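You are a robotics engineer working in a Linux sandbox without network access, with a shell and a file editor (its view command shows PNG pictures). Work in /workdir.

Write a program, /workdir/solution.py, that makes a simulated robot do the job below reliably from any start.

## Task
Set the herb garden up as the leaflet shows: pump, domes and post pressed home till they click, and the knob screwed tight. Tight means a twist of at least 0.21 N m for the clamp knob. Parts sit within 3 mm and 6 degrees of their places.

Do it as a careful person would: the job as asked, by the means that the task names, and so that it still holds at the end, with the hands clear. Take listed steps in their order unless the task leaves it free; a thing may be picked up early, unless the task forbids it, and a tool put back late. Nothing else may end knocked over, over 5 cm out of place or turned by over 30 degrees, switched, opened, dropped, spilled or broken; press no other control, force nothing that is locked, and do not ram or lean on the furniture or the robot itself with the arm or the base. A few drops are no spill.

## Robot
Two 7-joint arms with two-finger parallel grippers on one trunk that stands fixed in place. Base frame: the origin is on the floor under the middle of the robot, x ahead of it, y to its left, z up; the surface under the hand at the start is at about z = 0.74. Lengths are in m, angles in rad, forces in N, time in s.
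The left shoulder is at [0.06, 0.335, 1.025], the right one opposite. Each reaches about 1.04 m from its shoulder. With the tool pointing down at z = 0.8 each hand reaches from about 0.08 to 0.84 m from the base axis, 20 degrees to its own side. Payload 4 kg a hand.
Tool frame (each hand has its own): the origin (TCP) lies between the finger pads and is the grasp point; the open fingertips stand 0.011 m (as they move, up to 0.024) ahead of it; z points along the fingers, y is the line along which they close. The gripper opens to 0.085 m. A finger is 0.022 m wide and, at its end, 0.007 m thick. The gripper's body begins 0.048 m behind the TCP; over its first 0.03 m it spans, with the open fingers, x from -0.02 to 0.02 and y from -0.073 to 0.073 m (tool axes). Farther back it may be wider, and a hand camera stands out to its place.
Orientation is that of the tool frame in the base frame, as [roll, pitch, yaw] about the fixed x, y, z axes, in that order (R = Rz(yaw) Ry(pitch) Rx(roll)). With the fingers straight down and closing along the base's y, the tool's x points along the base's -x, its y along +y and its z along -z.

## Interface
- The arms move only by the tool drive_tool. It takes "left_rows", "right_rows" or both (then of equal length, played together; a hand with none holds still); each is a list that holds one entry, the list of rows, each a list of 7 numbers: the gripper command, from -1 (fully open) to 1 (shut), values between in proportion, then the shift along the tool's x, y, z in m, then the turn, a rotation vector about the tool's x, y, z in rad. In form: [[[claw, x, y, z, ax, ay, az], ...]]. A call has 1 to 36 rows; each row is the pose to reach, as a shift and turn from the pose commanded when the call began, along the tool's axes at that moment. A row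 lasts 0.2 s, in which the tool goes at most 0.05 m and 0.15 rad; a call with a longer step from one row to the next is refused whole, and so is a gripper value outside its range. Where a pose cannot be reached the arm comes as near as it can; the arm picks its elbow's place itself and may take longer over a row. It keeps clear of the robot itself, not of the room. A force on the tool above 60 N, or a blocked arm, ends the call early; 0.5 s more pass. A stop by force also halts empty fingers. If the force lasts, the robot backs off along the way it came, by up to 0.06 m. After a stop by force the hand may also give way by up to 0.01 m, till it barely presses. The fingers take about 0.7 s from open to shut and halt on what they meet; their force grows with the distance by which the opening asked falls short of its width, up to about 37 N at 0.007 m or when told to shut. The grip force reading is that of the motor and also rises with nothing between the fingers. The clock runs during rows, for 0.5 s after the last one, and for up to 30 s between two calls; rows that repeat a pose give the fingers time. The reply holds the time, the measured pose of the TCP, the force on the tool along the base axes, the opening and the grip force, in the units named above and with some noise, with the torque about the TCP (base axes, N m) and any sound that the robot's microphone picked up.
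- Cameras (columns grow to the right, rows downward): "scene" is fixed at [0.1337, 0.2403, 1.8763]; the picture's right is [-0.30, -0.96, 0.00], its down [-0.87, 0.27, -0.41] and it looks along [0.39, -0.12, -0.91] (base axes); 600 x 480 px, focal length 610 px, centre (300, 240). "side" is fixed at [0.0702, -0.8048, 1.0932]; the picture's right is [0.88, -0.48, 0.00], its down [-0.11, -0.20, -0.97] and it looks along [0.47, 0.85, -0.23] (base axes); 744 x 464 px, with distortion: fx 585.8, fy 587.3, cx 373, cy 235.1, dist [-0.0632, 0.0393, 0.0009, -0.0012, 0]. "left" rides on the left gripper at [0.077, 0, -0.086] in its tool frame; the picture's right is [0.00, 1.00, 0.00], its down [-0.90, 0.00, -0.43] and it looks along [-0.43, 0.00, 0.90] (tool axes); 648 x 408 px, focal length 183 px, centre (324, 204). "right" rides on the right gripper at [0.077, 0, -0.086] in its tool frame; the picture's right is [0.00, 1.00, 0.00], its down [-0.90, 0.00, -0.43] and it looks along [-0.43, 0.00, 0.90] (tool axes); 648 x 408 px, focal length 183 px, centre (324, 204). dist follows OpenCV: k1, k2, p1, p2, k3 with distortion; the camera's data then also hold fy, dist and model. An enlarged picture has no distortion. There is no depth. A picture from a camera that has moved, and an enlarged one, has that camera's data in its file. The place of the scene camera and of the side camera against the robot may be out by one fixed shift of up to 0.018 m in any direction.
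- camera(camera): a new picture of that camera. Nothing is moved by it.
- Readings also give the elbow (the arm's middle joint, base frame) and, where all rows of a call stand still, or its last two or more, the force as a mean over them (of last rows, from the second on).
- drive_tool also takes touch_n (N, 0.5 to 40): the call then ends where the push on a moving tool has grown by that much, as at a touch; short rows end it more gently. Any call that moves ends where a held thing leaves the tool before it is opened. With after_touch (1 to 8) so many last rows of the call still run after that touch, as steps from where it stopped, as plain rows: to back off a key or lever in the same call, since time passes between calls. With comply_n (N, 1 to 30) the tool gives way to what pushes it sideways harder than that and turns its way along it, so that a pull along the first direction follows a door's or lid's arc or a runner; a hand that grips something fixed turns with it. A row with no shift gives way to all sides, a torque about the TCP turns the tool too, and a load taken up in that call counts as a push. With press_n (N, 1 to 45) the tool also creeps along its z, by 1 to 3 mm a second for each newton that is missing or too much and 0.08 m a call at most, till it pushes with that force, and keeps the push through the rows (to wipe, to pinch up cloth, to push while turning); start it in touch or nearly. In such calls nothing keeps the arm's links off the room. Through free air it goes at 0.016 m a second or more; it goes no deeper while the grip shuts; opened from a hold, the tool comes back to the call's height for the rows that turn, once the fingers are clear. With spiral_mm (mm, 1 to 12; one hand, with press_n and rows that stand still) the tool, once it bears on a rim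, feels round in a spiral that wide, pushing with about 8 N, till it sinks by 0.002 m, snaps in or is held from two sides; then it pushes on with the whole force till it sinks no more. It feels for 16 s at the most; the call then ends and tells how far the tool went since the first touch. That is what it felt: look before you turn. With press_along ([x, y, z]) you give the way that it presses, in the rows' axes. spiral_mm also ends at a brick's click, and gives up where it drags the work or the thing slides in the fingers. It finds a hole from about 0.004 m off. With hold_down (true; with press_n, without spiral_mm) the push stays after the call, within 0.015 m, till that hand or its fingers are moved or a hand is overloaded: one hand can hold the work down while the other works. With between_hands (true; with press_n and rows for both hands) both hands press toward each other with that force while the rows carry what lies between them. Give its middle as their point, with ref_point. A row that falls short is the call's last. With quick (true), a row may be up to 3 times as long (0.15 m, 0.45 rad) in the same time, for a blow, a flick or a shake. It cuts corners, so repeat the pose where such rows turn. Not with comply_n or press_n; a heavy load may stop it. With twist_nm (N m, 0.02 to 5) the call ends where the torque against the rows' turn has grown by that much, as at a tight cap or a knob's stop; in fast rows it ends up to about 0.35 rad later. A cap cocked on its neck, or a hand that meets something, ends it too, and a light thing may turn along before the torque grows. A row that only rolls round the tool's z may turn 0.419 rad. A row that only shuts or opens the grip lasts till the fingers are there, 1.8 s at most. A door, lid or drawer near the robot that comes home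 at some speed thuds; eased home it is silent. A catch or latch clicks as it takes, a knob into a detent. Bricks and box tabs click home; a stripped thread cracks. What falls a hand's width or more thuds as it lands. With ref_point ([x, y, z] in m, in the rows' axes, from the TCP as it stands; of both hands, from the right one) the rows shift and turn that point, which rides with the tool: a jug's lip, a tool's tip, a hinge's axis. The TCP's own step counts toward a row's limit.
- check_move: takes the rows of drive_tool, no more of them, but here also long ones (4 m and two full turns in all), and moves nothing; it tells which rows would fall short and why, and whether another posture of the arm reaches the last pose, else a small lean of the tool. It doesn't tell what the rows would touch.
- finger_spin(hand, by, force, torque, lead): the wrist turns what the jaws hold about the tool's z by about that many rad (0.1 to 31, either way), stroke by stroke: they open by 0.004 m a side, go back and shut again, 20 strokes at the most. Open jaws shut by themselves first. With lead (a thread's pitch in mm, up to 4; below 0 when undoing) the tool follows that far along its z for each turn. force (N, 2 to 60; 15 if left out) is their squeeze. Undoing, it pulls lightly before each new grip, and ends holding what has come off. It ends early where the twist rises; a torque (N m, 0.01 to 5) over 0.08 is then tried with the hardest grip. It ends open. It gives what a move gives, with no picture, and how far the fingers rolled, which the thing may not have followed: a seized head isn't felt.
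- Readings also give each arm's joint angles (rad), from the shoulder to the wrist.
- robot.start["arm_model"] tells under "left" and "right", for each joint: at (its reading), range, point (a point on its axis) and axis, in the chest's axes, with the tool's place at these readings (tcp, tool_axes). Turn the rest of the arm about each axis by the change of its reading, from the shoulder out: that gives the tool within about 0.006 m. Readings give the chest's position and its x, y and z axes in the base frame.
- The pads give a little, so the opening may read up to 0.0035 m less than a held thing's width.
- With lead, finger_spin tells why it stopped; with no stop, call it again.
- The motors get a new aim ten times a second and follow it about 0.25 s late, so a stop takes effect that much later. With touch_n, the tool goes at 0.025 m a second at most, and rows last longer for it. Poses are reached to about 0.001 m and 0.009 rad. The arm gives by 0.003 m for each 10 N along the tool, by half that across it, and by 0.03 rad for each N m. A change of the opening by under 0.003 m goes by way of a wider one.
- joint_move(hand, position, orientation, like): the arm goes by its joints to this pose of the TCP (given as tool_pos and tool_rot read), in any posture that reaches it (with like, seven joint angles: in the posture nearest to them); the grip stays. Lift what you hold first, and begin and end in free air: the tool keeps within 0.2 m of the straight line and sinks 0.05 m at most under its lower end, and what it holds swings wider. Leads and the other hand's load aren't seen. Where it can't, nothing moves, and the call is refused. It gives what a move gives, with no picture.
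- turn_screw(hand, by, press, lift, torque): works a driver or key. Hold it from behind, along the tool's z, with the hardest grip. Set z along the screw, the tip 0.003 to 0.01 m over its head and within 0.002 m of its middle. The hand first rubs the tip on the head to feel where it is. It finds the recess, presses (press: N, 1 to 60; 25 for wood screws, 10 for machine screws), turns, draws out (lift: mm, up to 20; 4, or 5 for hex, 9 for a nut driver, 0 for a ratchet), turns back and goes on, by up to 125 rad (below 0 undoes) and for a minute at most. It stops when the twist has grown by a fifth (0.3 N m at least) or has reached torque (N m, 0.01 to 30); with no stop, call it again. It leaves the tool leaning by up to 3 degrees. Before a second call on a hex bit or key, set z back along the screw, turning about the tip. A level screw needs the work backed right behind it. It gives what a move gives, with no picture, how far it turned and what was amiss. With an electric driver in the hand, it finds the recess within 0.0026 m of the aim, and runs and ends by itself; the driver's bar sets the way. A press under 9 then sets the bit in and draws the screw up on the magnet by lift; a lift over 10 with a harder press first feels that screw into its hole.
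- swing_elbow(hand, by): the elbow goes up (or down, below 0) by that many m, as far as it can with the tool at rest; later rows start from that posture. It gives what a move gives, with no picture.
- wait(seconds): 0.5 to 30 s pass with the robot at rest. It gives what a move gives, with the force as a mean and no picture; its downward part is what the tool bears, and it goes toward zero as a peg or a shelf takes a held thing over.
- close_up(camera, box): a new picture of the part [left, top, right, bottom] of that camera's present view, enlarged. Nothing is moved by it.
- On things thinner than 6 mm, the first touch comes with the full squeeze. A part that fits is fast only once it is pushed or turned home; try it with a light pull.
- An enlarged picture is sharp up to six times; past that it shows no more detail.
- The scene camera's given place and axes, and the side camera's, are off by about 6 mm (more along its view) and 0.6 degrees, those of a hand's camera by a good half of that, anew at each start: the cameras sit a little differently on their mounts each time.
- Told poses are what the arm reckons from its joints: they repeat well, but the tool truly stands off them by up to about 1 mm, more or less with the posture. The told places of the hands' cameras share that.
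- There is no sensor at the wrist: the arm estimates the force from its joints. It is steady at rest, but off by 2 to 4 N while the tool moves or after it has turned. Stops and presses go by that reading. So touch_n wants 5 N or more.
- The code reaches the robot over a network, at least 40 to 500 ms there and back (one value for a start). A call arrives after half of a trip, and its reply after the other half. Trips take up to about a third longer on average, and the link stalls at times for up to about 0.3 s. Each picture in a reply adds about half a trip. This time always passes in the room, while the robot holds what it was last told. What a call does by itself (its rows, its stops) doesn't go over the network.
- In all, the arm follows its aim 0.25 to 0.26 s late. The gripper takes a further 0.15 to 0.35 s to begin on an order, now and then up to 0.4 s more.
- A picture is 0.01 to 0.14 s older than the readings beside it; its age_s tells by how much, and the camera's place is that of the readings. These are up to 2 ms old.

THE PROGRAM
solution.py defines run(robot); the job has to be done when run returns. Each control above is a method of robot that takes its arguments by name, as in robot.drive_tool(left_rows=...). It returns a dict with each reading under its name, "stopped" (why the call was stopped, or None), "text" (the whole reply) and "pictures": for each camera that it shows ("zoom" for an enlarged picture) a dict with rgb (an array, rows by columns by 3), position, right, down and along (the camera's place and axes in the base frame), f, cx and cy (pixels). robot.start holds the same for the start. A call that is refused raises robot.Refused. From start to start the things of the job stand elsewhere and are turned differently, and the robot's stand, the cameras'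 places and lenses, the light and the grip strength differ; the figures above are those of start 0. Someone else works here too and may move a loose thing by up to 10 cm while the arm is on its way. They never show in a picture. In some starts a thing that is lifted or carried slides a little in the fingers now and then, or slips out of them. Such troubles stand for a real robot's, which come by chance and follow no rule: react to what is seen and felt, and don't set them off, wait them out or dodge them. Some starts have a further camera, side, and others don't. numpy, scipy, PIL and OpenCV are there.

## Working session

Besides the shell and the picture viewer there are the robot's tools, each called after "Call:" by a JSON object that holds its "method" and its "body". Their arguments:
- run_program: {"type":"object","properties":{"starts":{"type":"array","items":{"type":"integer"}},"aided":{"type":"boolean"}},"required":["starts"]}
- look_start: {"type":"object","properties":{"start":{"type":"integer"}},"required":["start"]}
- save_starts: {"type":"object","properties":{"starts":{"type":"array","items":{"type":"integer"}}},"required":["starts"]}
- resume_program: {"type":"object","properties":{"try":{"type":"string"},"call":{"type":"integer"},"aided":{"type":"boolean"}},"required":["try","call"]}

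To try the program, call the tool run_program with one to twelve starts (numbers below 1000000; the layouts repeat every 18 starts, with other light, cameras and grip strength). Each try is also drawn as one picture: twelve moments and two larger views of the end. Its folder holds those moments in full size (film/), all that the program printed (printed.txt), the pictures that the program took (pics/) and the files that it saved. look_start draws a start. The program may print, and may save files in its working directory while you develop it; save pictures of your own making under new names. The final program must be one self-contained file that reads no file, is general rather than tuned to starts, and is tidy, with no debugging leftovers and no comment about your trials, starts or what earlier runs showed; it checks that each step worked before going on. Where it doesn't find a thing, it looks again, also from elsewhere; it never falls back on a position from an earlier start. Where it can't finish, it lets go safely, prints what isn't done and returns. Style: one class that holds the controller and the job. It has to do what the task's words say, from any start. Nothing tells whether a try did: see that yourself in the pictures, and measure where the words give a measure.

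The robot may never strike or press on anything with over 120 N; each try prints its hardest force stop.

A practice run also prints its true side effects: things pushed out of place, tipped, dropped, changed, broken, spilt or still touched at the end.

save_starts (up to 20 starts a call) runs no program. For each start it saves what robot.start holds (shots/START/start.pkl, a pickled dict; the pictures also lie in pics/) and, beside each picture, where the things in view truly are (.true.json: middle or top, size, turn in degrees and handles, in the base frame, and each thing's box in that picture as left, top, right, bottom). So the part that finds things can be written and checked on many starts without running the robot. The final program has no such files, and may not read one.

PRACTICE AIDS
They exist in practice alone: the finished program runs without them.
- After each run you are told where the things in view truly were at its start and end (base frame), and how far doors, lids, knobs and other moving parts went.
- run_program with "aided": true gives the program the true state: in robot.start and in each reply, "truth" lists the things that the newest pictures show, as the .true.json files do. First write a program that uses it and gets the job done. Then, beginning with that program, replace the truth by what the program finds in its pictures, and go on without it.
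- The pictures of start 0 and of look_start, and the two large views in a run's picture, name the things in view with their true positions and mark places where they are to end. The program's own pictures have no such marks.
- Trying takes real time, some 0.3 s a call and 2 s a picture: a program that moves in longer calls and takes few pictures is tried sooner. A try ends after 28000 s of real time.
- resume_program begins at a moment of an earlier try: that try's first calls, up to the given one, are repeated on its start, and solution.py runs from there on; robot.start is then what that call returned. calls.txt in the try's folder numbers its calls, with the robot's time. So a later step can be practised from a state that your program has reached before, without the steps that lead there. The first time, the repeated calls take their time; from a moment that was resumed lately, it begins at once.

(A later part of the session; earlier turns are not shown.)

```bash
cd /workdir && cat src/50_robot.py | sed -n 1,420p
```

```text
# ---------------------------------------------------------------- the controller and the job

class Gardener:
    """Drives the arms and builds the garden. A setback is raised as a RuntimeError and tried again."""

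    def __init__(self, robot):
        self.robot = robot
        self.reading = robot.start
        self.openings = dict.fromkeys(SIDES, 0.0)
        self.slack = dict.fromkeys(SIDES, np.eye(4))        # from each tool to the pose that it was told
        self.lenses = {hand: make_view(robot.start["pictures"][hand]) for hand in SIDES}
        self.mounts = dict.fromkeys([*SIDES, "scene"], np.eye(4))
        self.first_place = None     # the tank's, known once the cameras are calibrated
        self.things = []            # what stands on the table, each with its kind and its frame
        self.load = None            # the transfer whose part is in the fingers
        self.astray = {}            # the kinds of which one may have fallen, and about where
        self.misses = []            # where a part was seen but could not be taken
        self.blind_spots = []       # where a view once failed to show a part
        self.shunned = []           # the spare places that an arm did not get to
        self.stuck = set(SIDES)     # the arms that need a fresh posture
        self.clicked = False
        first, *self.to_do = leaflet_steps()
        self.built = [first]
        self.kinds = dict(KINDS)    # here the tank's kind grows with what is built into it
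        self.tight = self.square = False
        self.patience = PATIENCE

    # ------------------------------------------------------------ moving

    def tool(self, hand):
        turn = Rotation.from_euler("xyz", self.reading[f"{hand}_tool_rot"]).as_rotvec()
        return pose(self.reading[f"{hand}_tool_pos"], turn)

    def aim(self, hand):
        return self.tool(hand) @ self.slack[hand]

    def width(self, hand):
        return self.reading[f"{hand}_grip_width"]

    def miss(self, hand, goal):
        """How far the tool is from a pose, with a turn counted at a lever of 0.1 m."""
        error = inv(self.tool(hand)) @ goal
        return max(norm(error[:3, 3]), 0.1 * norm(turn_of(error)))

    def drive(self, hand, tools, **options):
        """Takes the tool through the poses; tells why it was stopped, if it was."""
        claw = 1 - 2 * min(self.openings[hand], WIDEST) / WIDEST
        for first in range(0, len(tools), 36):
            batch = tools[first:first + 36]
            before = self.tool(self.load.hand if self.load else hand)
            rows = np.array([(claw, *move[:3, 3], *turn_of(move)) for move in inv(self.aim(hand)) @ batch])
            self.reading = self.robot.drive_tool(**{f"{hand}_rows": [rows.round(6).tolist()]}, **options)
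            arrived = self.miss(hand, batch[-1]) < 2 * MM
            self.slack[hand] = part_way(inv(self.tool(hand)) @ batch[-1], 0.7 if arrived else 0)
            self.clicked |= any(sound in str(self.reading.get("heard")) for sound in ("snap", "click"))
            if self.load and self.width(self.load.hand) < self.load.grip.width - 5 * MM:
                name = self.load.part.kind.name
                self.astray[name], self.load = (before + self.tool(self.load.hand))[:3, 3] / 2, None
                raise RuntimeError(f"the {name} slipped out of the fingers")
            if self.reading["stopped"]:
                return self.reading["stopped"]
            if self.miss(hand, batch[-1]) > 0.02:
                return "out of reach"
        return None

    def grip(self, hand, opening):
        self.openings[hand] = opening
        self.drive(hand, [self.aim(hand)])
        self.drive(hand, [self.aim(hand)] * 2)

    def feel(self, hand, goal, force, step=5 * MM):
        """Goes straight and slowly toward a pose; tells whether a push of that force ended the move."""
        return bool(self.drive(hand, between(self.aim(hand), goal, step), touch_n=force))

    def shift(self, hand, goal):
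        """Goes straight to a pose nearby, through free air."""
        for _ in range(2):
            stopped = self.drive(hand, between(self.aim(hand), goal, 0.015))
            if not stopped:
                return
        self.stuck.add(hand)
        raise RuntimeError(f"the {hand} hand was stopped: {stopped}")

    def travel(self, hand, goal):
        """Goes to a pose by a way that clears everything, once the other hand has stood back."""
        for other in SIDES:
            if other != hand and self.miss(other, self.parking(other)) > 0.02:
                self.go(other, self.parking(other))
        if abs(self.reading[f"{hand}_joint angles"][2]) > 1.3 and not self.load:
            self.straighten(hand)
        self.go(hand, goal)

    def go(self, hand, goal):
        """Goes to a pose over everything in between; a stop for a part that was lost before is passed over."""
        load = self.load if self.load and self.load.hand == hand else None
        balls = hand_balls(load.grip.width if load else self.openings[hand], load)
        for _ in range(2):
            tools = route(hand, self.tool(hand), goal, balls, self.bodies(), 0.03 if load else 0.04)
            stopped = self.drive(hand, tools) if tools else "no free way"
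            if not stopped:
                return
            if "left the tool" not in stopped:
                break
        self.stuck.add(hand)
        raise RuntimeError(f"the {hand} hand did not get through: {stopped}")

    @staticmethod
    def parking(hand):
        return tool_pose((0.2, 0.6 * SIDES[hand], 1.1), 1.1 * SIDES[hand])

    def park(self):
        for hand in SIDES:
            if self.miss(hand, self.parking(hand)) > 0.02:
                self.go(hand, self.parking(hand))

    def straighten(self, hand):
        """Takes the hand high above everything, where the arm can swing into its plain posture, elbow up."""
        home = tool_pose((0.42, 0.38 * SIDES[hand], 1.14), 0)
        if self.things:
            self.attempt(self.go, hand, home)
        if self.tool(hand)[2, 3] < 1.1:
            inward = 0.15 * (SHOULDERS[hand] - self.tool(hand)[:3, 3])
            above = shifted(self.tool(hand), (*inward[:2], 1.12 - self.tool(hand)[2, 3]))
            self.drive(hand, between(self.aim(hand), above, 0.02), **({"touch_n": 15} if self.things else {}))
        self.stuck.discard(hand)
        if self.tool(hand)[2, 3] > 1.09:
            orientation = Rotation.from_matrix(home[:3, :3]).as_euler("xyz")
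            self.reading = self.robot.joint_move(hand=hand, position=home[:3, 3].tolist(),
                                                 orientation=orientation.tolist(), like=ELBOW_UP)

    # ------------------------------------------------------------ looking

    def named(self, name):
        return [thing for thing in self.things if thing.kind.name == name]

    @property
    def tank(self):
        if not self.named("tank"):
            raise RuntimeError("the tank is not in sight")
        return self.named("tank")[0]

    def bodies(self, *without):
        return [(thing.kind.body, thing.frame) for thing in self.things
                if not any(thing is other for other in without)]

    def forget(self, *things):
        self.things = [thing for thing in self.things if not any(thing is other for other in things)]

    def note(self, thing):
        self.forget(thing)
        self.things.append(thing)
        if thing.kind.name == "tank" and self.first_place is not None:      # only its socket tells its sides apart
            thing.frame = turned_like(thing.frame, 2, self.first_place)
        if is_packed(thing):
            self.forget(*self.named("block"))
            self.things.append(Record(kind=EMPTY_BLOCK, frame=thing.frame @ inv(IN_BLOCK)))

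    def doubt(self, part):
        """Has the part looked for anew, from all sides."""
        self.forget(part)
        self.astray[part.kind.name] = middle_of(part)

    def lose(self, part):
        """As doubt, and the next sighting at that place counts for less."""
        self.doubt(part)
        self.misses.append(middle_of(part))

    def lens_at(self, hand, tool):
        """A view that tells what the hand's camera would take in with the tool at that pose."""
        frame = tool @ HAND_CAMERA @ self.mounts[hand]
        return changed(self.lenses[hand], frame=frame, eye=frame[:3, 3])

    def look(self, hand, points=None, margin=15):
        """A view from the hand's camera, enlarged round the points if there are any."""
        if points is None:
            picture = self.robot.camera(camera=hand)["pictures"][hand]
        else:
            lens = self.lens_at(hand, self.tool(hand))
            size, pixels = np.array(lens.rgb.shape[1::-1]), project(lens, points)
            low, high = np.clip([pixels.min(axis=0) - margin, pixels.max(axis=0) + margin], 0, size)
            half = size / 2 * max(*(high - low) / size, 1 / 6)
            middle = np.clip((low + high) / 2, half, size - half)
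            window = np.rint([*(middle - half), *(middle + half)]).astype(int).tolist()
            picture = self.robot.close_up(camera=hand, box=window)["pictures"]["zoom"]
        view = make_view(picture, self.mounts[hand])
        view.tool = view.frame @ inv(HAND_CAMERA @ self.mounts[hand])
        view.covers = [(gripper(round(self.width(hand), 3)), view.tool)]
        return view

    def scene_picture(self):
        """The scene camera's picture at twice its size, pieced together, with both arms out of the way."""
        self.park()
        whole = self.robot.camera(camera="scene")["pictures"]["scene"]
        height, width = np.array(np.shape(whole["rgb"])[:2]) // 2
        rgb = cv2.resize(np.asarray(whole["rgb"], np.float32), None, fx=2, fy=2)
        for left, top in product((0, width), (0, height)):
            window = np.array([left, top, left + width, top + height]).tolist()
            tile = self.robot.close_up(camera="scene", box=window)["pictures"]["zoom"]["rgb"]
            tile = cv2.resize(np.asarray(tile, np.float32), (2 * width, 2 * height))
            quarter = rgb[2 * top:2 * (top + height), 2 * left:2 * (left + width)]
            quarter[:] = tile * np.median((quarter + 1) / (tile + 1), axis=(0, 1))
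        return {**whole, "rgb": rgb, **{key: 2 * whole[key] for key in ("f", "cx", "cy")}}

    @staticmethod
    def nearer_hand(point):
        return min(SIDES, key=lambda hand: norm(point - SHOULDERS[hand]))

    def look_round(self, hand, points, margin):
        """Views of the points from one side, from the front and from the other side."""
        x, y, _ = points.mean(axis=0) - SHOULDERS[hand]
        bearing = upright(SHOULDERS[hand] * (1, 1, 0), np.arctan2(y, x))
        radius = np.clip(np.hypot(x, y) - 0.1, 0.25, 0.58)
        for side in (SIDES[hand], 0, -SIDES[hand]):
            self.travel(hand, bearing @ tool_pose((radius, 0.07 * side, 1.05), 1.3 * side, 0 if side else radius))
            yield self.look(hand, points, margin)

    def look_over(self, area):
        """Such views of an area of the table, with the nearer hand."""
        points = np.array(list(product(*area, (TABLE, TABLE + 0.08))))
        hand = self.nearer_hand(points.mean(axis=0))
        self.openings[hand] = WIDEST
        return list(self.look_round(hand, points, 5))

    def missing(self):
        """For each kind of which some are unaccounted for, how many."""
        away = [step.kind.name for step in self.built[1:]] + ([self.load.part.kind.name] if self.load else [])
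        counts = {name: KINDS[name].count - away.count(name) - len(self.named(name)) for name in KINDS}
        return {name: count for name, count in counts.items() if count > 0}

    def check_things(self, view, wanted=None):
        """Measures again the wanted part and whatever else the view shows well; forgets what is gone."""
        for thing in [thing for thing in self.things if thing.kind.grips]:
            kind, own = (PACKED_POST, self.named("block")) if is_packed(thing) else (thing.kind, [])
            views = covered([view], self.bodies(thing, *own))
            sharp = norm(thing.frame[:3, 3] - view.eye) / view.f < 1.8 * MM
            if thing is wanted or sharp and colour_share(views, kind, thing.frame)[1] > 0.75:
                frame, score = settle(views, kind, thing.frame, 12 * MM, expected=True)
                if score > STILL_THERE:
                    thing.frame = frame
                    self.note(thing)
                elif thing is wanted or all(norm(middle_of(thing) - spot) > 5 * MM for spot in self.blind_spots):
                    self.blind_spots.append(middle_of(thing))
                    self.forget(thing)

    def sightings(self, views, kind, area, count, fallen):
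        """The likeliest things of a kind in the views, each with its score."""
        seats = [self.tank.frame @ step.seat @ step.sag for step in self.next_steps()
                 if step.kind is kind and len(views) > 1 and self.named("tank")]
        hits = search(covered(views, self.bodies()), kind, area, count, fallen, seats)
        if kind.name == "post":
            for frame, score in search(covered(views, self.bodies(*self.named("block"))), PACKED_POST, area):
                _, own = settle(covered(views, [(BLOCK, frame @ inv(IN_BLOCK))]), kind, frame, 3 * MM, expected=True)
                hits.append((frame, min(score, own) + 0.05))
        things = [(Record(kind=kind, frame=frame), score) for frame, score in hits]
        return best_first([(thing, score - 0.07 * sum(norm(middle_of(thing) - miss) < 0.015 for miss in self.misses))
                           for thing, score in things])[:count]

    def find(self, views, kind, area, needed, count=1):
        """Notes the things of a kind that show well enough: in one view if they stand, in several however they lie."""
        for thing, score in self.sightings(views, kind, area, count, len(views) > 1):
            if score > needed:
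                self.note(thing)

    def glance(self, view, area):
        """Finds missing parts in a single view, unless they may have fallen."""
        for name, count in self.missing().items():
            if name == "tank" or name not in self.astray:
                self.find([view], self.kinds[name], area, FOUND if name == "tank" else SURE, count)

    def likely_areas(self, scene, names):
        """Where to look for such parts, the likeliest area first, each with the score needed there."""
        hints = [(spot, FOUND) for spot in self.astray.values()]
        for name, fallen in product(names, (False, True)):
            hints += [(middle_of(thing), score)
                      for thing, score in self.sightings([scene], self.kinds[name], WORK_AREA, 3, fallen)]
        spots = [spot for spot, _ in best_first(hints)]
        for needed, spots in ((SURE, spots), (LIKELY, spots), (SURE, list(grid(WORK_AREA + (0.12, 0), 0.22)))):
            while spots:
                yield area_round(spots[0], 0.13), needed
                spots = [spot for spot in spots if norm((spot - spots[0])[:2]) > 0.09]

    def survey(self):
        """Accounts for every part: from the scene camera, else by looking over one area after another."""
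        if not self.missing():
            return
        scene = make_view(self.scene_picture(), self.mounts["scene"])
        self.check_things(scene)
        self.glance(scene, WORK_AREA)
        for area, needed in self.likely_areas(scene, self.missing()):
            if not self.missing():
                return
            views = self.look_over(area)
            self.check_things(views[1])
            for name, count in self.missing().items():
                self.find(views, self.kinds[name], area, needed, count)
        if self.missing():
            self.patience -= PATIENCE // 2
            raise RuntimeError("not found: " + ", ".join(self.missing()))

    # ------------------------------------------------------------ calibrating

    def sight_tank(self, view, area):
        """A list with the view and the empty tank's pose in it, if a camera whose mount isn't known shows it."""
        for frame, _ in search(covered([view], self.bodies(*self.named("tank"))), KINDS["tank"], area):
            seen, score = fit_freely(view, TANK, frame, 1.2)
            if score > (FOUND if self.named("tank") else LIKELY):
                self.forget(*self.named("tank"))
                self.note(Record(kind=KINDS["tank"], frame=frame))
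                return [(view, seen)]
        return []

    def locate_tank(self):
        scene = make_view(self.scene_picture())
        self.find([scene], STANDING_LEAFLET, WORK_AREA, FOUND)
        if not self.sight_tank(scene, WORK_AREA) and not any(
                self.sight_tank(view, area)
                for area, _ in self.likely_areas(scene, ["tank"]) for view in self.look_over(area)):
            self.patience -= PATIENCE // 2
            raise RuntimeError("not found: tank")

    def calibrate_hand(self, hand):
        """Finds how the hand's camera sits, from its shut fingers and from three views of the tank."""
        self.openings[hand], glimpses = 0, []
        for view in self.look_round(hand, carry(self.tank.frame, TANK.corners), 30):
            glimpses += self.sight_tank(view, area_round(self.tank.frame[:3, 3], 0.11))
        if len(glimpses) < 2:
            raise RuntimeError(f"the {hand} camera does not show the tank")
        majority = sum(seen for _, seen in glimpses)
        sightings = [(view, TANK, fit_freely(view, TANK, turned_like(seen, 2, majority), 0.6)[0])
                     for view, seen in glimpses]
        view = self.look(hand, carry(self.tool(hand), SHUT_FINGERS.corners))
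        view.covers = [(KNUCKLES, view.tool)]
        guesses = [view.tool @ pose(MM * np.array(shift)) for shift in product((-4, 4), (-4, 4), (-9, -3, 3, 9))]
        seen, _ = best_first([fit([view], SHUT_FINGERS, guess, [8 * MM] * 3 + [0.006] * 3, tolerance=0.15 * MM)
                              for guess in guesses])[0]
        place = turned_like(self.tank.frame, 2, majority)
        self.mounts[hand], self.tank.frame, error = solve_mount((view, SHUT_FINGERS, seen), view.tool, sightings, place)
        if error > 0.0022:
            raise RuntimeError(f"the views of the {hand} camera do not agree")

    def calibrate(self):
        """Finds how all three cameras sit on their mounts, and then where everything stands."""
        self.things, self.mounts = [], dict.fromkeys(self.mounts, np.eye(4))
        self.locate_tank()
        for hand in SIDES:
            self.calibrate_hand(hand)
        picture, tank = self.scene_picture(), self.tank
        for view, seen in self.sight_tank(make_view(picture), area_round(tank.frame[:3, 3], 0.06)):
            self.mounts["scene"] = solve_mount((view, TANK, turned_like(seen, 2, tank.frame)), tank.frame)[0]
        self.things, self.first_place = [tank], tank.frame
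        view = make_view(picture, self.mounts["scene"])
        self.find([view], STANDING_LEAFLET, WORK_AREA, FOUND)
        self.glance(view, WORK_AREA)

    # ------------------------------------------------------------ handling parts

    def take(self, transfer):
        """Looks at the part from above and grips it; False if things have moved, so that the plan is void."""
        hand, part = transfer.hand, transfer.part
        self.openings[hand] = transfer.opening
        self.travel(hand, over(part.frame @ transfer.grasp, HOVER))
        view, planned = self.look(hand), part.frame
        self.check_things(view, part)
        if self.missing() or norm((part.frame - planned)[:3, 3]) > 6 * MM:
            self.glance(view, area_round(planned[:3, 3], 0.2))
            return False
        goal = part.frame @ transfer.grasp
        self.shift(hand, over(goal, HOVER - 10 * MM))
        blocked = self.feel(hand, over(goal, 5 * MM), 12) or self.feel(hand, goal, 12, 2 * MM)
        if not blocked:
            self.grip(hand, 0)
        if blocked or abs(self.width(hand) - transfer.grip.width) > 3.5 * MM:
            self.lose(part)
            self.let_go(hand, transfer.opening)
            raise RuntimeError(f"the fingers did not get hold of the {part.kind.name}")
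        return True

    def lift(self, transfer):
        self.load = transfer
        self.forget(transfer.part)
        self.shift(transfer.hand, raised(self.tool(transfer.hand), HOVER))

    def let_go(self, hand, opening, height=HOVER):
        self.load = None
        self.grip(hand, opening)
        self.shift(hand, raised(self.tool(hand), height))

    def measure_load(self, view):
        """Finds how the part sits in the fingers; it may have slid, or turned between the pads."""
        def fit_from(angle, slide, sink, turn, handicap):
            start = pivot @ pose(turn=(0, angle, 0)) @ inv(pivot) @ expected
            spread = (slide, 0.5 * MM, sink, 0.015, turn, 0.015)
            frame, score = fit([view], load.part.kind.body, start, spread, pivot, 0.4 * MM)
            return frame, score - handicap - 0.3 * norm(turn_of(inv(expected) @ frame))

        load, expected = self.load, view.tool @ self.load.hold
        pivot = pose(carry(expected, load.grip.point), turn_of(view.tool))
        fits = [fit_from(0, 2 * MM, 0.5 * MM, min(0.03, 1.5 * MM / load.grip.point[2]), 0)]
        fits += [fit_from(angle, 8 * MM, 8 * MM, 0.1, 0.04) for angle in np.linspace(-0.3, 0.3, 5)]
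        frame, score = best_first(fits)[0]
        if score > STILL_THERE:
            load.hold = inv(view.tool) @ frame

    def move_aside(self, part, keep_free=()):
        """Stands a part on a free place or, failing that, lays it there; False if no hand can get at it."""
        obstacles = self.bodies(part)
        for rest in part.kind.rests:
            places, surcharges = spare_places(part, rest, [*obstacles, *keep_free, *self.shunned])
            transfer = best_transfer(part, places, obstacles, HOVER, surcharges)
            if transfer:
                if self.take(transfer):
                    self.lift(transfer)
                    self.set_down(transfer.target)
                return True
        return False

    def make_room(self, part):
        """Moves the nearest loose part out of the way of the hand that is to take this one."""
```

```bash
cd /workdir && cat src/50_robot.py | sed -n 420,760p; cat src/00_head.py
```

```text
        """Moves the nearest loose part out of the way of the hand that is to take this one."""
        middle = middle_of(part)
        loose = [thing for thing in self.things if thing.kind.grips and thing is not part and thing is not self.tank]
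        gaps = [distance_to(thing.kind.body, thing.frame, [middle])[0] for thing in loose]
        if not any(self.move_aside(loose[i], [(ELBOW_ROOM, pose(middle))]) for i in np.argsort(gaps) if gaps[i] < 0.1):
            self.lose(part)
            raise RuntimeError(f"no hand can get at the {part.kind.name}")

    def unload(self):
        """Puts the held part on the handiest free place, if need be just as it hangs from upright fingers."""
        load, kind, obstacles = self.load, self.load.part.kind, self.bodies()
        hanging = on_table(kind.body, tool_pose((0, 0, 0), 0) @ load.hold)
        rests = [*kind.rests, hanging, raised(hanging, 0.015)]
        spare = [spare_places(load.part, rest, obstacles + self.shunned) for rest in rests]
        if kind.name == "post" and not self.shunned:
            spare = [(turned(block.frame @ IN_BLOCK, 4), 0) for block in self.named("block")] + spare
        for places, surcharges in spare:
            costs = effort(load.hand, places @ inv(load.hold), load.grip.width + WIDER_TO_LEAVE, obstacles, HOVER)
            if np.isfinite(costs.min()):
                self.set_down(places[np.argmin(costs + surcharges)])
                self.doubt(load.part)
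                return
        raise RuntimeError(f"there is no place to set the {kind.name} down")

    def lower_load(self):
        """Lowers the held part just where it is until something bears it, and lets go."""
        load, tool = self.load, self.tool(self.load.hand)
        if self.feel(load.hand, raised(tool, TABLE - tool[2, 3]), 7):
            self.let_go(load.hand, load.grip.width + WIDER_TO_LEAVE)

    def set_down(self, place):
        load, hand = self.load, self.load.hand
        self.shunned.append((DOME, pose(place[:3, 3])))
        self.travel(hand, raised(place @ inv(load.hold), HOVER))
        self.measure_load(self.look(hand, carry(self.tool(hand) @ load.hold, load.part.kind.body.corners)))
        goal = place @ inv(load.hold)
        self.shift(hand, raised(goal, 35 * MM))
        self.feel(hand, raised(goal, -6 * MM), 7, 2 * MM)
        load.part.frame = place
        self.note(load.part)
        self.let_go(hand, load.grip.width + WIDER_TO_TAKE)
        self.shunned.pop()

    # ------------------------------------------------------------ the tank

    def within_reach(self, hand, frame, points):
        """Whether upright fingers easily get to the points of a tank that stands at that pose."""
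        wrists = carry(frame, points) + WRIST_TO_TCP * UP
        return norm(wrists - SHOULDERS[hand], axis=1).max() < 0.715

    def plan_pull(self, hand, points):
        """The shortest slide of the tank that brings the points within reach, and the parts in its way."""
        tank, options = self.tank, []
        others = [(thing, carry(thing.frame, thing.kind.body.points[::5]))
                  for thing in self.things if thing is not tank]
        for angle in np.radians(np.arange(90, 271, 10)):
            way = [shifted(tank.frame, length * np.array([np.cos(angle), np.sin(angle), 0]))
                   for length in np.arange(0, 0.3, 0.01)]
            count = next((k + 2 for k, frame in enumerate(way) if self.within_reach(hand, frame, points)), 0)
            in_way = []
            for thing, outline in others if count else ():
                gaps = [distance_to(TANK, frame, outline).min() for frame in way[:count]]
                if min(gaps) < min(12 * MM, gaps[0] - 2 * MM):
                    in_way.append(thing)
            if count and all(thing.kind.grips for thing in in_way):
                cost = 0.01 * count + sum(0.05 + thing.kind.body.radius for thing in in_way)
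                options.append((cost + 0.01 * abs(angle - np.pi), way[:count], in_way))
        if not options:
            raise RuntimeError("the tank can't be brought within reach")
        return min(options, key=lambda option: option[0])[1:]

    def pull_tank(self, hand, points):
        """One move toward having the tank within reach: clears a part out of its way, or slides it nearer."""
        tank = self.tank
        way, in_way = self.plan_pull(hand, points)
        if in_way:
            self.move_aside(in_way[0], [(TANK, frame) for frame in way[::-2]])
            return
        transfer = best_transfer(tank, np.array(way[-1:]), self.bodies(tank), HOVER)
        if not transfer:
            raise RuntimeError("no hand can get at the tank")
        if self.take(transfer):
            hand = transfer.hand
            self.feel(hand, shifted(self.tool(hand), (way[-1] - way[0])[:3, 3]), 30)
            tank.frame = shifted(tank.frame, (self.tool(hand) @ transfer.hold - tank.frame)[:3, 3] * (1, 1, 0))
            self.let_go(hand, transfer.opening)
            self.check_things(self.look(hand), tank)

    # ------------------------------------------------------------ seating parts

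    def viewpoint(self, step, seat):
        """A tool pose above and beside the seat from which the camera sees it, and the tank, past the held part."""
        load, tank = self.load, self.tank.frame
        rim = carry(tank @ step.host.seat, step.host.kind.body.points)
        rim = rim[distance_to(step.kind.body, tank @ seat, rim) < 8 * MM]
        brim = carry(tank, TANK.points[TANK.points[:, 2] > 79.5 * MM][::5])
        above = raised(tank @ seat @ inv(load.hold), step.lift)
        offsets = np.vstack([ring(radius, 0, count=12) for radius in (20, 45, 75, 105)])
        tools = np.array([shifted(above, offset) for offset in offsets])
        gaps = clearances(hand_balls(load.grip.width, load), tools, self.bodies()).min(axis=1)
        costs = 0.1 * strain(load.hand, tools) + 0.1 * excess(gaps, 12 * MM, 5 * MM) + 4 * norm(offsets, axis=1)
        for k, tool in enumerate(tools):
            covers = [(step.kind.body, tool @ load.hold), (gripper(load.grip.width), tool)] + self.bodies()
            lens = self.lens_at(load.hand, tool)
            for points, enough in ((rim, 1), (brim, 0.45)):
                shown = in_picture(lens, project(lens, points), 20) & in_sight(points, covers, lens.eye)
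                costs[k] -= min(shown.mean(), enough)
        return (tools[costs.argmin()] if np.isfinite(costs.min()) else above), rim

    def measure_seat(self, view, step, rim):
        """The tank's pose as the step's seat has it: the part that bears the seat has some play."""
        tank, host, views, play = self.tank, step.host, [view], 2 * MM
        if step.kind.body.radius > LONG:        # a view that takes in all of such a part shows its seat small
            views, play = [view, self.look(self.load.hand, rim, margin=30)], 4 * MM
        views = covered(views, [(step.kind.body, view.tool @ self.load.hold)] + self.bodies(tank))
        tank.frame, score = settle(views, tank.kind, tank.frame, 8 * MM, expected=True)
        if score < STILL_THERE:
            return None
        rest = [(other.kind.body, tank.frame @ other.seat) for other in self.built if other is not host]
        spread = (play, play, 0, 0, 0, 0.01 if host.kind.name == "deck" else 0)
        frame, score = fit(covered(views[-1:], rest), host.kind.body, tank.frame @ host.seat, spread)
        return frame @ inv(host.seat) if score > STILL_THERE else tank.frame

    def find_tank_again(self):
        """Looks for the tank from the scene camera, with the part still in the hand."""
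        tank, view = self.tank, make_view(self.scene_picture(), self.mounts["scene"])
        self.forget(tank)
        self.find([view], tank.kind, area_round(tank.frame[:3, 3], 0.2), FOUND)
        if not self.named("tank"):
            self.note(tank)

    def push_home(self, step, goal):
        """Lowers the held part, feels round if it catches on a rim, and presses it; True once it is home."""
        def caught():
            return not self.clicked and (self.tool(hand) - goal)[2, 3] > step.home

        hand, self.clicked = self.load.hand, False
        if not self.feel(hand, raised(goal, step.entry), 8, 3 * MM):
            self.feel(hand, raised(goal, -6 * MM), 7, 1.5 * MM)
        if step.kind.clicks and step.kind.body.radius < LONG and caught():      # the click ends the spiral
            down = -self.aim(hand)[2, :3]
            self.drive(hand, [self.aim(hand)] * 2, press_n=9, spiral_mm=4, press_along=down.tolist())
        for k in range(12):
            if caught():
                beside = shifted(goal, 0.8 * MM * k ** 0.5 * np.array([np.cos(2.4 * k), np.sin(2.4 * k), 0]))
                lifted = raised(self.tool(hand), 3 * MM)
                above = raised(beside, (lifted - goal)[2, 3])
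                self.drive(hand, [lifted, lifted, above])
                self.feel(hand, raised(beside, -6 * MM), 10 if step.kind.clicks else 8, 1.5 * MM)
        for force in (14, 22, 30):
            deeper = raised(self.tool(hand), -(6 + 0.4 * force) * MM)
            if not step.kind.clicks or self.clicked or caught() or not self.feel(hand, deeper, force, 2 * MM):
                break
        return self.clicked if step.kind.clicks else abs((self.tool(hand) - goal)[2, 3]) < step.home

    def seat_load(self, step):
        """Brings the held part to its seat, with fresh measurements for each try, and leaves it there."""
        load, hand = self.load, self.load.hand
        seat = turned_like(step.seat, step.kind.symmetry, inv(self.tank.frame) @ load.target)
        for _ in range(4):
            tool, rim = self.viewpoint(step, seat)
            self.travel(hand, tool)
            view = self.look(hand, np.vstack([rim, carry(tool @ load.hold, step.kind.body.corners)]), margin=30)
            self.measure_load(view)
            tank = self.measure_seat(view, step, rim)
            if tank is None:
                self.find_tank_again()
                continue
            goal = tank @ seat @ inv(load.hold)
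            self.shift(hand, raised(goal, step.lift))
            if self.push_home(step, goal):
                drift = (self.tool(hand) - goal)[:3, 3] * (1, 1, 0)
                self.let_go(hand, load.grip.width + WIDER_TO_LEAVE, max(step.lift, 0.04))
                return shifted(tank @ seat @ step.sag, drift / 2)
            self.shift(hand, raised(goal, step.lift))
        raise RuntimeError(f"the {step.kind.name} does not go onto its seat")

    def check_seated(self, hand, step, place):
        """Makes sure by sight that a part which gives no click has stayed where it was left."""
        view = self.look(hand, carry(place, step.kind.body.corners), margin=25)
        spread = (2.5 * MM, 2.5 * MM, 6 * MM, 0.08, 0.08, 0.03)
        frame, score = fit(covered([view], self.bodies()), step.kind.body, place, spread)
        too_high = step.kind.body.radius > LONG and carry(frame - place, step.kind.body.corners)[:, 2].max() > 8 * MM
        if step.doubts < 2 and (score < FOUND or too_high):
            step.doubts += 1
            self.astray[step.kind.name] = place[:3, 3]
            raise RuntimeError(f"the {step.kind.name} does not sit as it should")

    def note_built(self, step):
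        self.to_do = [other for other in self.to_do if other is not step]
        self.built.append(step)
        self.patience, self.astray, self.misses = PATIENCE, {}, []
        closed = any(other.kind.name == "deck" for other in self.built)
        body = joined([(other.kind.body, other.seat @ other.sag) for other in self.built])
        grips = KINDS["tank"].grips[:1 if closed else None]
        self.tank.kind = self.kinds["tank"] = kind_of("tank", body, grips=grips)

    def next_steps(self):
        """The leaflet's next step, for each seat that it has left."""
        return [step for step in self.to_do if step.kind is self.to_do[0].kind]

    def advance(self):
        """One move toward the leaflet's next step: on the tank, on the part's way, or the step itself."""
        self.survey()
        name, tank = self.to_do[0].kind.name, self.tank
        if name in UPRIGHT_WORK:
            carried, points = UPRIGHT_WORK[name]
            hand = "left" if self.named(carried)[0].frame[1, 3] > 0 else "right"
            if not self.within_reach(hand, tank.frame, points):
                self.pull_tank(hand, points)
                return
        for step, part in product(self.next_steps(), self.named(name)):
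            if not step.kind.clicks and sits_at(part, tank.frame @ step.seat @ step.sag):
                self.forget(part)
                self.note_built(step)
                return
        step = min(self.next_steps(), key=lambda step: (tank.frame @ step.seat)[1, 3])
        part = min(self.named(name), key=lambda thing: (stands(thing.frame), thing.frame[1, 3]))
        seats, transfer = turned(tank.frame @ step.seat, part.kind.symmetry), None
        if stands(part.frame) or name == "post":
            transfer = best_transfer(part, seats, self.bodies(part), step.lift)
        if not transfer:
            if not self.move_aside(part):
                self.make_room(part)
        elif self.take(transfer):
            self.lift(transfer)
            place = self.seat_load(step)
            if not step.kind.clicks:
                self.check_seated(transfer.hand, step, place)
            self.note_built(step)

    def tighten(self):
        """Spins the knob down its stud until the twist is well above what the leaflet asks."""
        step = self.built[-1]
        knob, grip = self.tank.frame @ step.seat, step.kind.grips[0]
        hand = self.nearer_hand(knob[:3, 3])
        x, y, _ = knob[:3, 3] - SHOULDERS[hand]
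        grasp = inv(knob) @ tool_pose(knob[:3, 3] + fingertip(grip.width) * UP, np.arctan2(y, x))
        self.openings[hand] = grip.width + WIDER_TO_TAKE
        self.travel(hand, raised(knob @ grasp, 0.035))
        view = self.look(hand, carry(knob, KNOB.corners), margin=30)
        knob, score = settle([view], step.kind, knob, 6 * MM)
        if score < STILL_THERE:
            raise RuntimeError("the knob is not on its stud")
        for _ in range(7):
            for roll in (self.reading[f"{hand}_joint angles"][6] / 2, 0):      # the wrist unwinds the way it came
                self.feel(hand, knob @ grasp @ pose(turn=(0, 0, roll)), 12)
            self.reading = self.robot.finger_spin(hand=hand, by=25, force=20, torque=TWIST, lead=1.0)
            if "torque" in (self.reading["stopped"] or ""):
                self.tight = True
                break
        self.let_go(hand, self.openings[hand], 0.03)
        if not self.tight:
            raise RuntimeError("the knob does not get tight")

    def measure_hood(self):
        """The hood's pose, and the turn about the post that would set it square to the tank."""
        tank, (*rest, step, knob) = self.tank, self.built
        hand = self.nearer_hand(tank.frame[:3, 3])
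        x, y, _ = tank.frame[:3, 3] - SHOULDERS[hand]
        bearing = upright(SHOULDERS[hand] * (1, 1, 0), np.arctan2(y, x))
        self.travel(hand, bearing @ tool_pose((min(np.hypot(x, y) - 0.06, 0.55), 0.06 * SIDES[hand], 1.1), SIDES[hand]))
        view = self.look(hand, carry(tank.frame, tank.kind.body.corners))
        pivot, spread = tank.frame @ knob.seat, (5 * MM, 5 * MM, 0, 0, 0, 0.1)
        hood, hood_score = fit([view], HOOD, tank.frame @ step.seat, spread, pivot)
        covers = [(HOOD, hood)] + [(other.kind.body, tank.frame @ other.seat) for other in rest[1:]]
        frame, score = fit(covered([view], covers), TANK, tank.frame, spread, pivot)
        if min(score, hood_score) < STILL_THERE:
            self.find_tank_again()
            raise RuntimeError("the hood is not where it was left")
        tank.frame = frame
        return hood, yaw_of(inv(hood) @ frame)

    def square_hood(self):
        """Turns the hood back if the knob has taken it along; the knob then has to be tightened again."""
        frame, angle = self.measure_hood()
        self.square = abs(angle) < ASKEW
        if self.square:
            return
        across_bar = [grip for grip in KINDS["hood"].grips if grip.axis == Y]
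        hood = Record(kind=changed(KINDS["hood"], grips=across_bar), frame=frame)
        transfer = best_transfer(hood, frame[None], self.bodies(), HOVER)
        if not transfer:
            raise RuntimeError("no hand can get at the hood")
        if self.take(transfer):
            hand, pivot, self.tight = transfer.hand, self.tank.frame @ self.built[-1].seat, False
            turn = upright((0, 0, 0), angle + np.sign(angle) * ARM_GIVE)
            self.feel(hand, pivot @ turn @ inv(pivot) @ self.aim(hand), 12)
            self.let_go(hand, transfer.opening)

    # ------------------------------------------------------------ the job

    def next_move(self):
        if self.stuck:
            self.straighten(min(self.stuck))
        elif self.load:
            self.unload()
        elif self.first_place is None:
            self.calibrate()
        elif self.to_do:
            self.advance()
        elif not self.tight:
            self.tighten()
        else:
            self.square_hood()

    @staticmethod
    def attempt(move, *arguments):
        """Makes a move; whatever goes wrong in it, the job goes on or is wound up safely."""
        try:
            move(*arguments)
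        except Exception as setback:
            print("Setback:", setback)

    def run(self):
        while not self.square and self.patience > 0:
            self.patience -= 1
            self.attempt(self.next_move)
        for move in (self.unload, self.unload, self.lower_load):
            if self.load:
                self.attempt(move)
        self.attempt(self.park)
        left = [step.kind.name for step in self.to_do]
        left += ["tightening the knob"] * (not self.tight) + ["setting the hood square"] * (not self.square)
        print("Not done: " + ", ".join(left) if left else "Done: all parts are home and the knob is tight.")


def run(robot):
    Gardener(robot).run()
"""Sets up the herb garden: pump, deck, baskets, plugs, domes, post, hood and clamp knob.

Parts are found by laying their outlines on the pictures. Each one is measured again in the
fingers, together with its seat, and is lowered until it is felt, or heard, to be home.
"""
from functools import lru_cache
from itertools import product
from types import SimpleNamespace as Record

import cv2
import numpy as np
from numpy.linalg import inv, norm
from scipy import ndimage
from scipy.optimize import least_squares
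from scipy.spatial import ConvexHull, KDTree
from scipy.spatial.transform import Rotation

MM = 0.001
X, Y, Z = 0, 1, 2
UP = np.array([0.0, 0.0, 1.0])
ROUND = 24                  # the symmetry that stands for a round part

TABLE = 0.74
WORK_AREA = np.array([(0.27, 1.0), (-0.55, 0.75)])      # x and y ranges in which parts are looked for
SPARE_AREA = np.array([(0.38, 0.70), (-0.35, 0.55)])    # and those in which they may be set down

SIDES = {"left": 1, "right": -1}
SHOULDERS = {hand: np.array([0.06, 0.335 * side, 1.025]) for hand, side in SIDES.items()}
UPPER_ARM, FOREARM, WRIST_TO_TCP = 0.4208, 0.3143, 0.3095
ELBOW_UP = [0.0, 0.2, 0.0, 1.5, 0.0, 1.4, 0.0]
WIDEST = 0.085
WIDER_TO_TAKE, WIDER_TO_LEAVE = 18 * MM, 10 * MM        # the opening beyond a part's width
TILTS = np.radians([-50, -37, -25, -12, 0, 12, 25, 37, 50, 65])
HOVER = 0.075               # the height above a grasp from which the hand looks at the part
AMPLE = 0.025               # a clearance beyond which more is of no use
LONG = 0.06                 # the half length from which a part counts as long
TWIST = 0.3                 # N m on the knob, with a margin over the 0.21 that counts as tight
ASKEW = np.radians(1.4)     # the hood's turn on the post beyond which it is set square again
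ARM_GIVE = np.radians(1.2)  # how much of a turn the arm and the pads take up before the hood follows
PATIENCE = 16               # the moves, failed ones included, that one step of the leaflet may take

PROFILE = 40                # samples to each side of an edge
FAINT_EDGE = 0.05           # the change of tone that counts as half an edge
SURE, LIKELY, FOUND = 0.6, 0.52, 0.45       # the least scores of a clear, a fair and a faint sighting
STILL_THERE = 0.33                          # and that of a thing which is where it was expected
```

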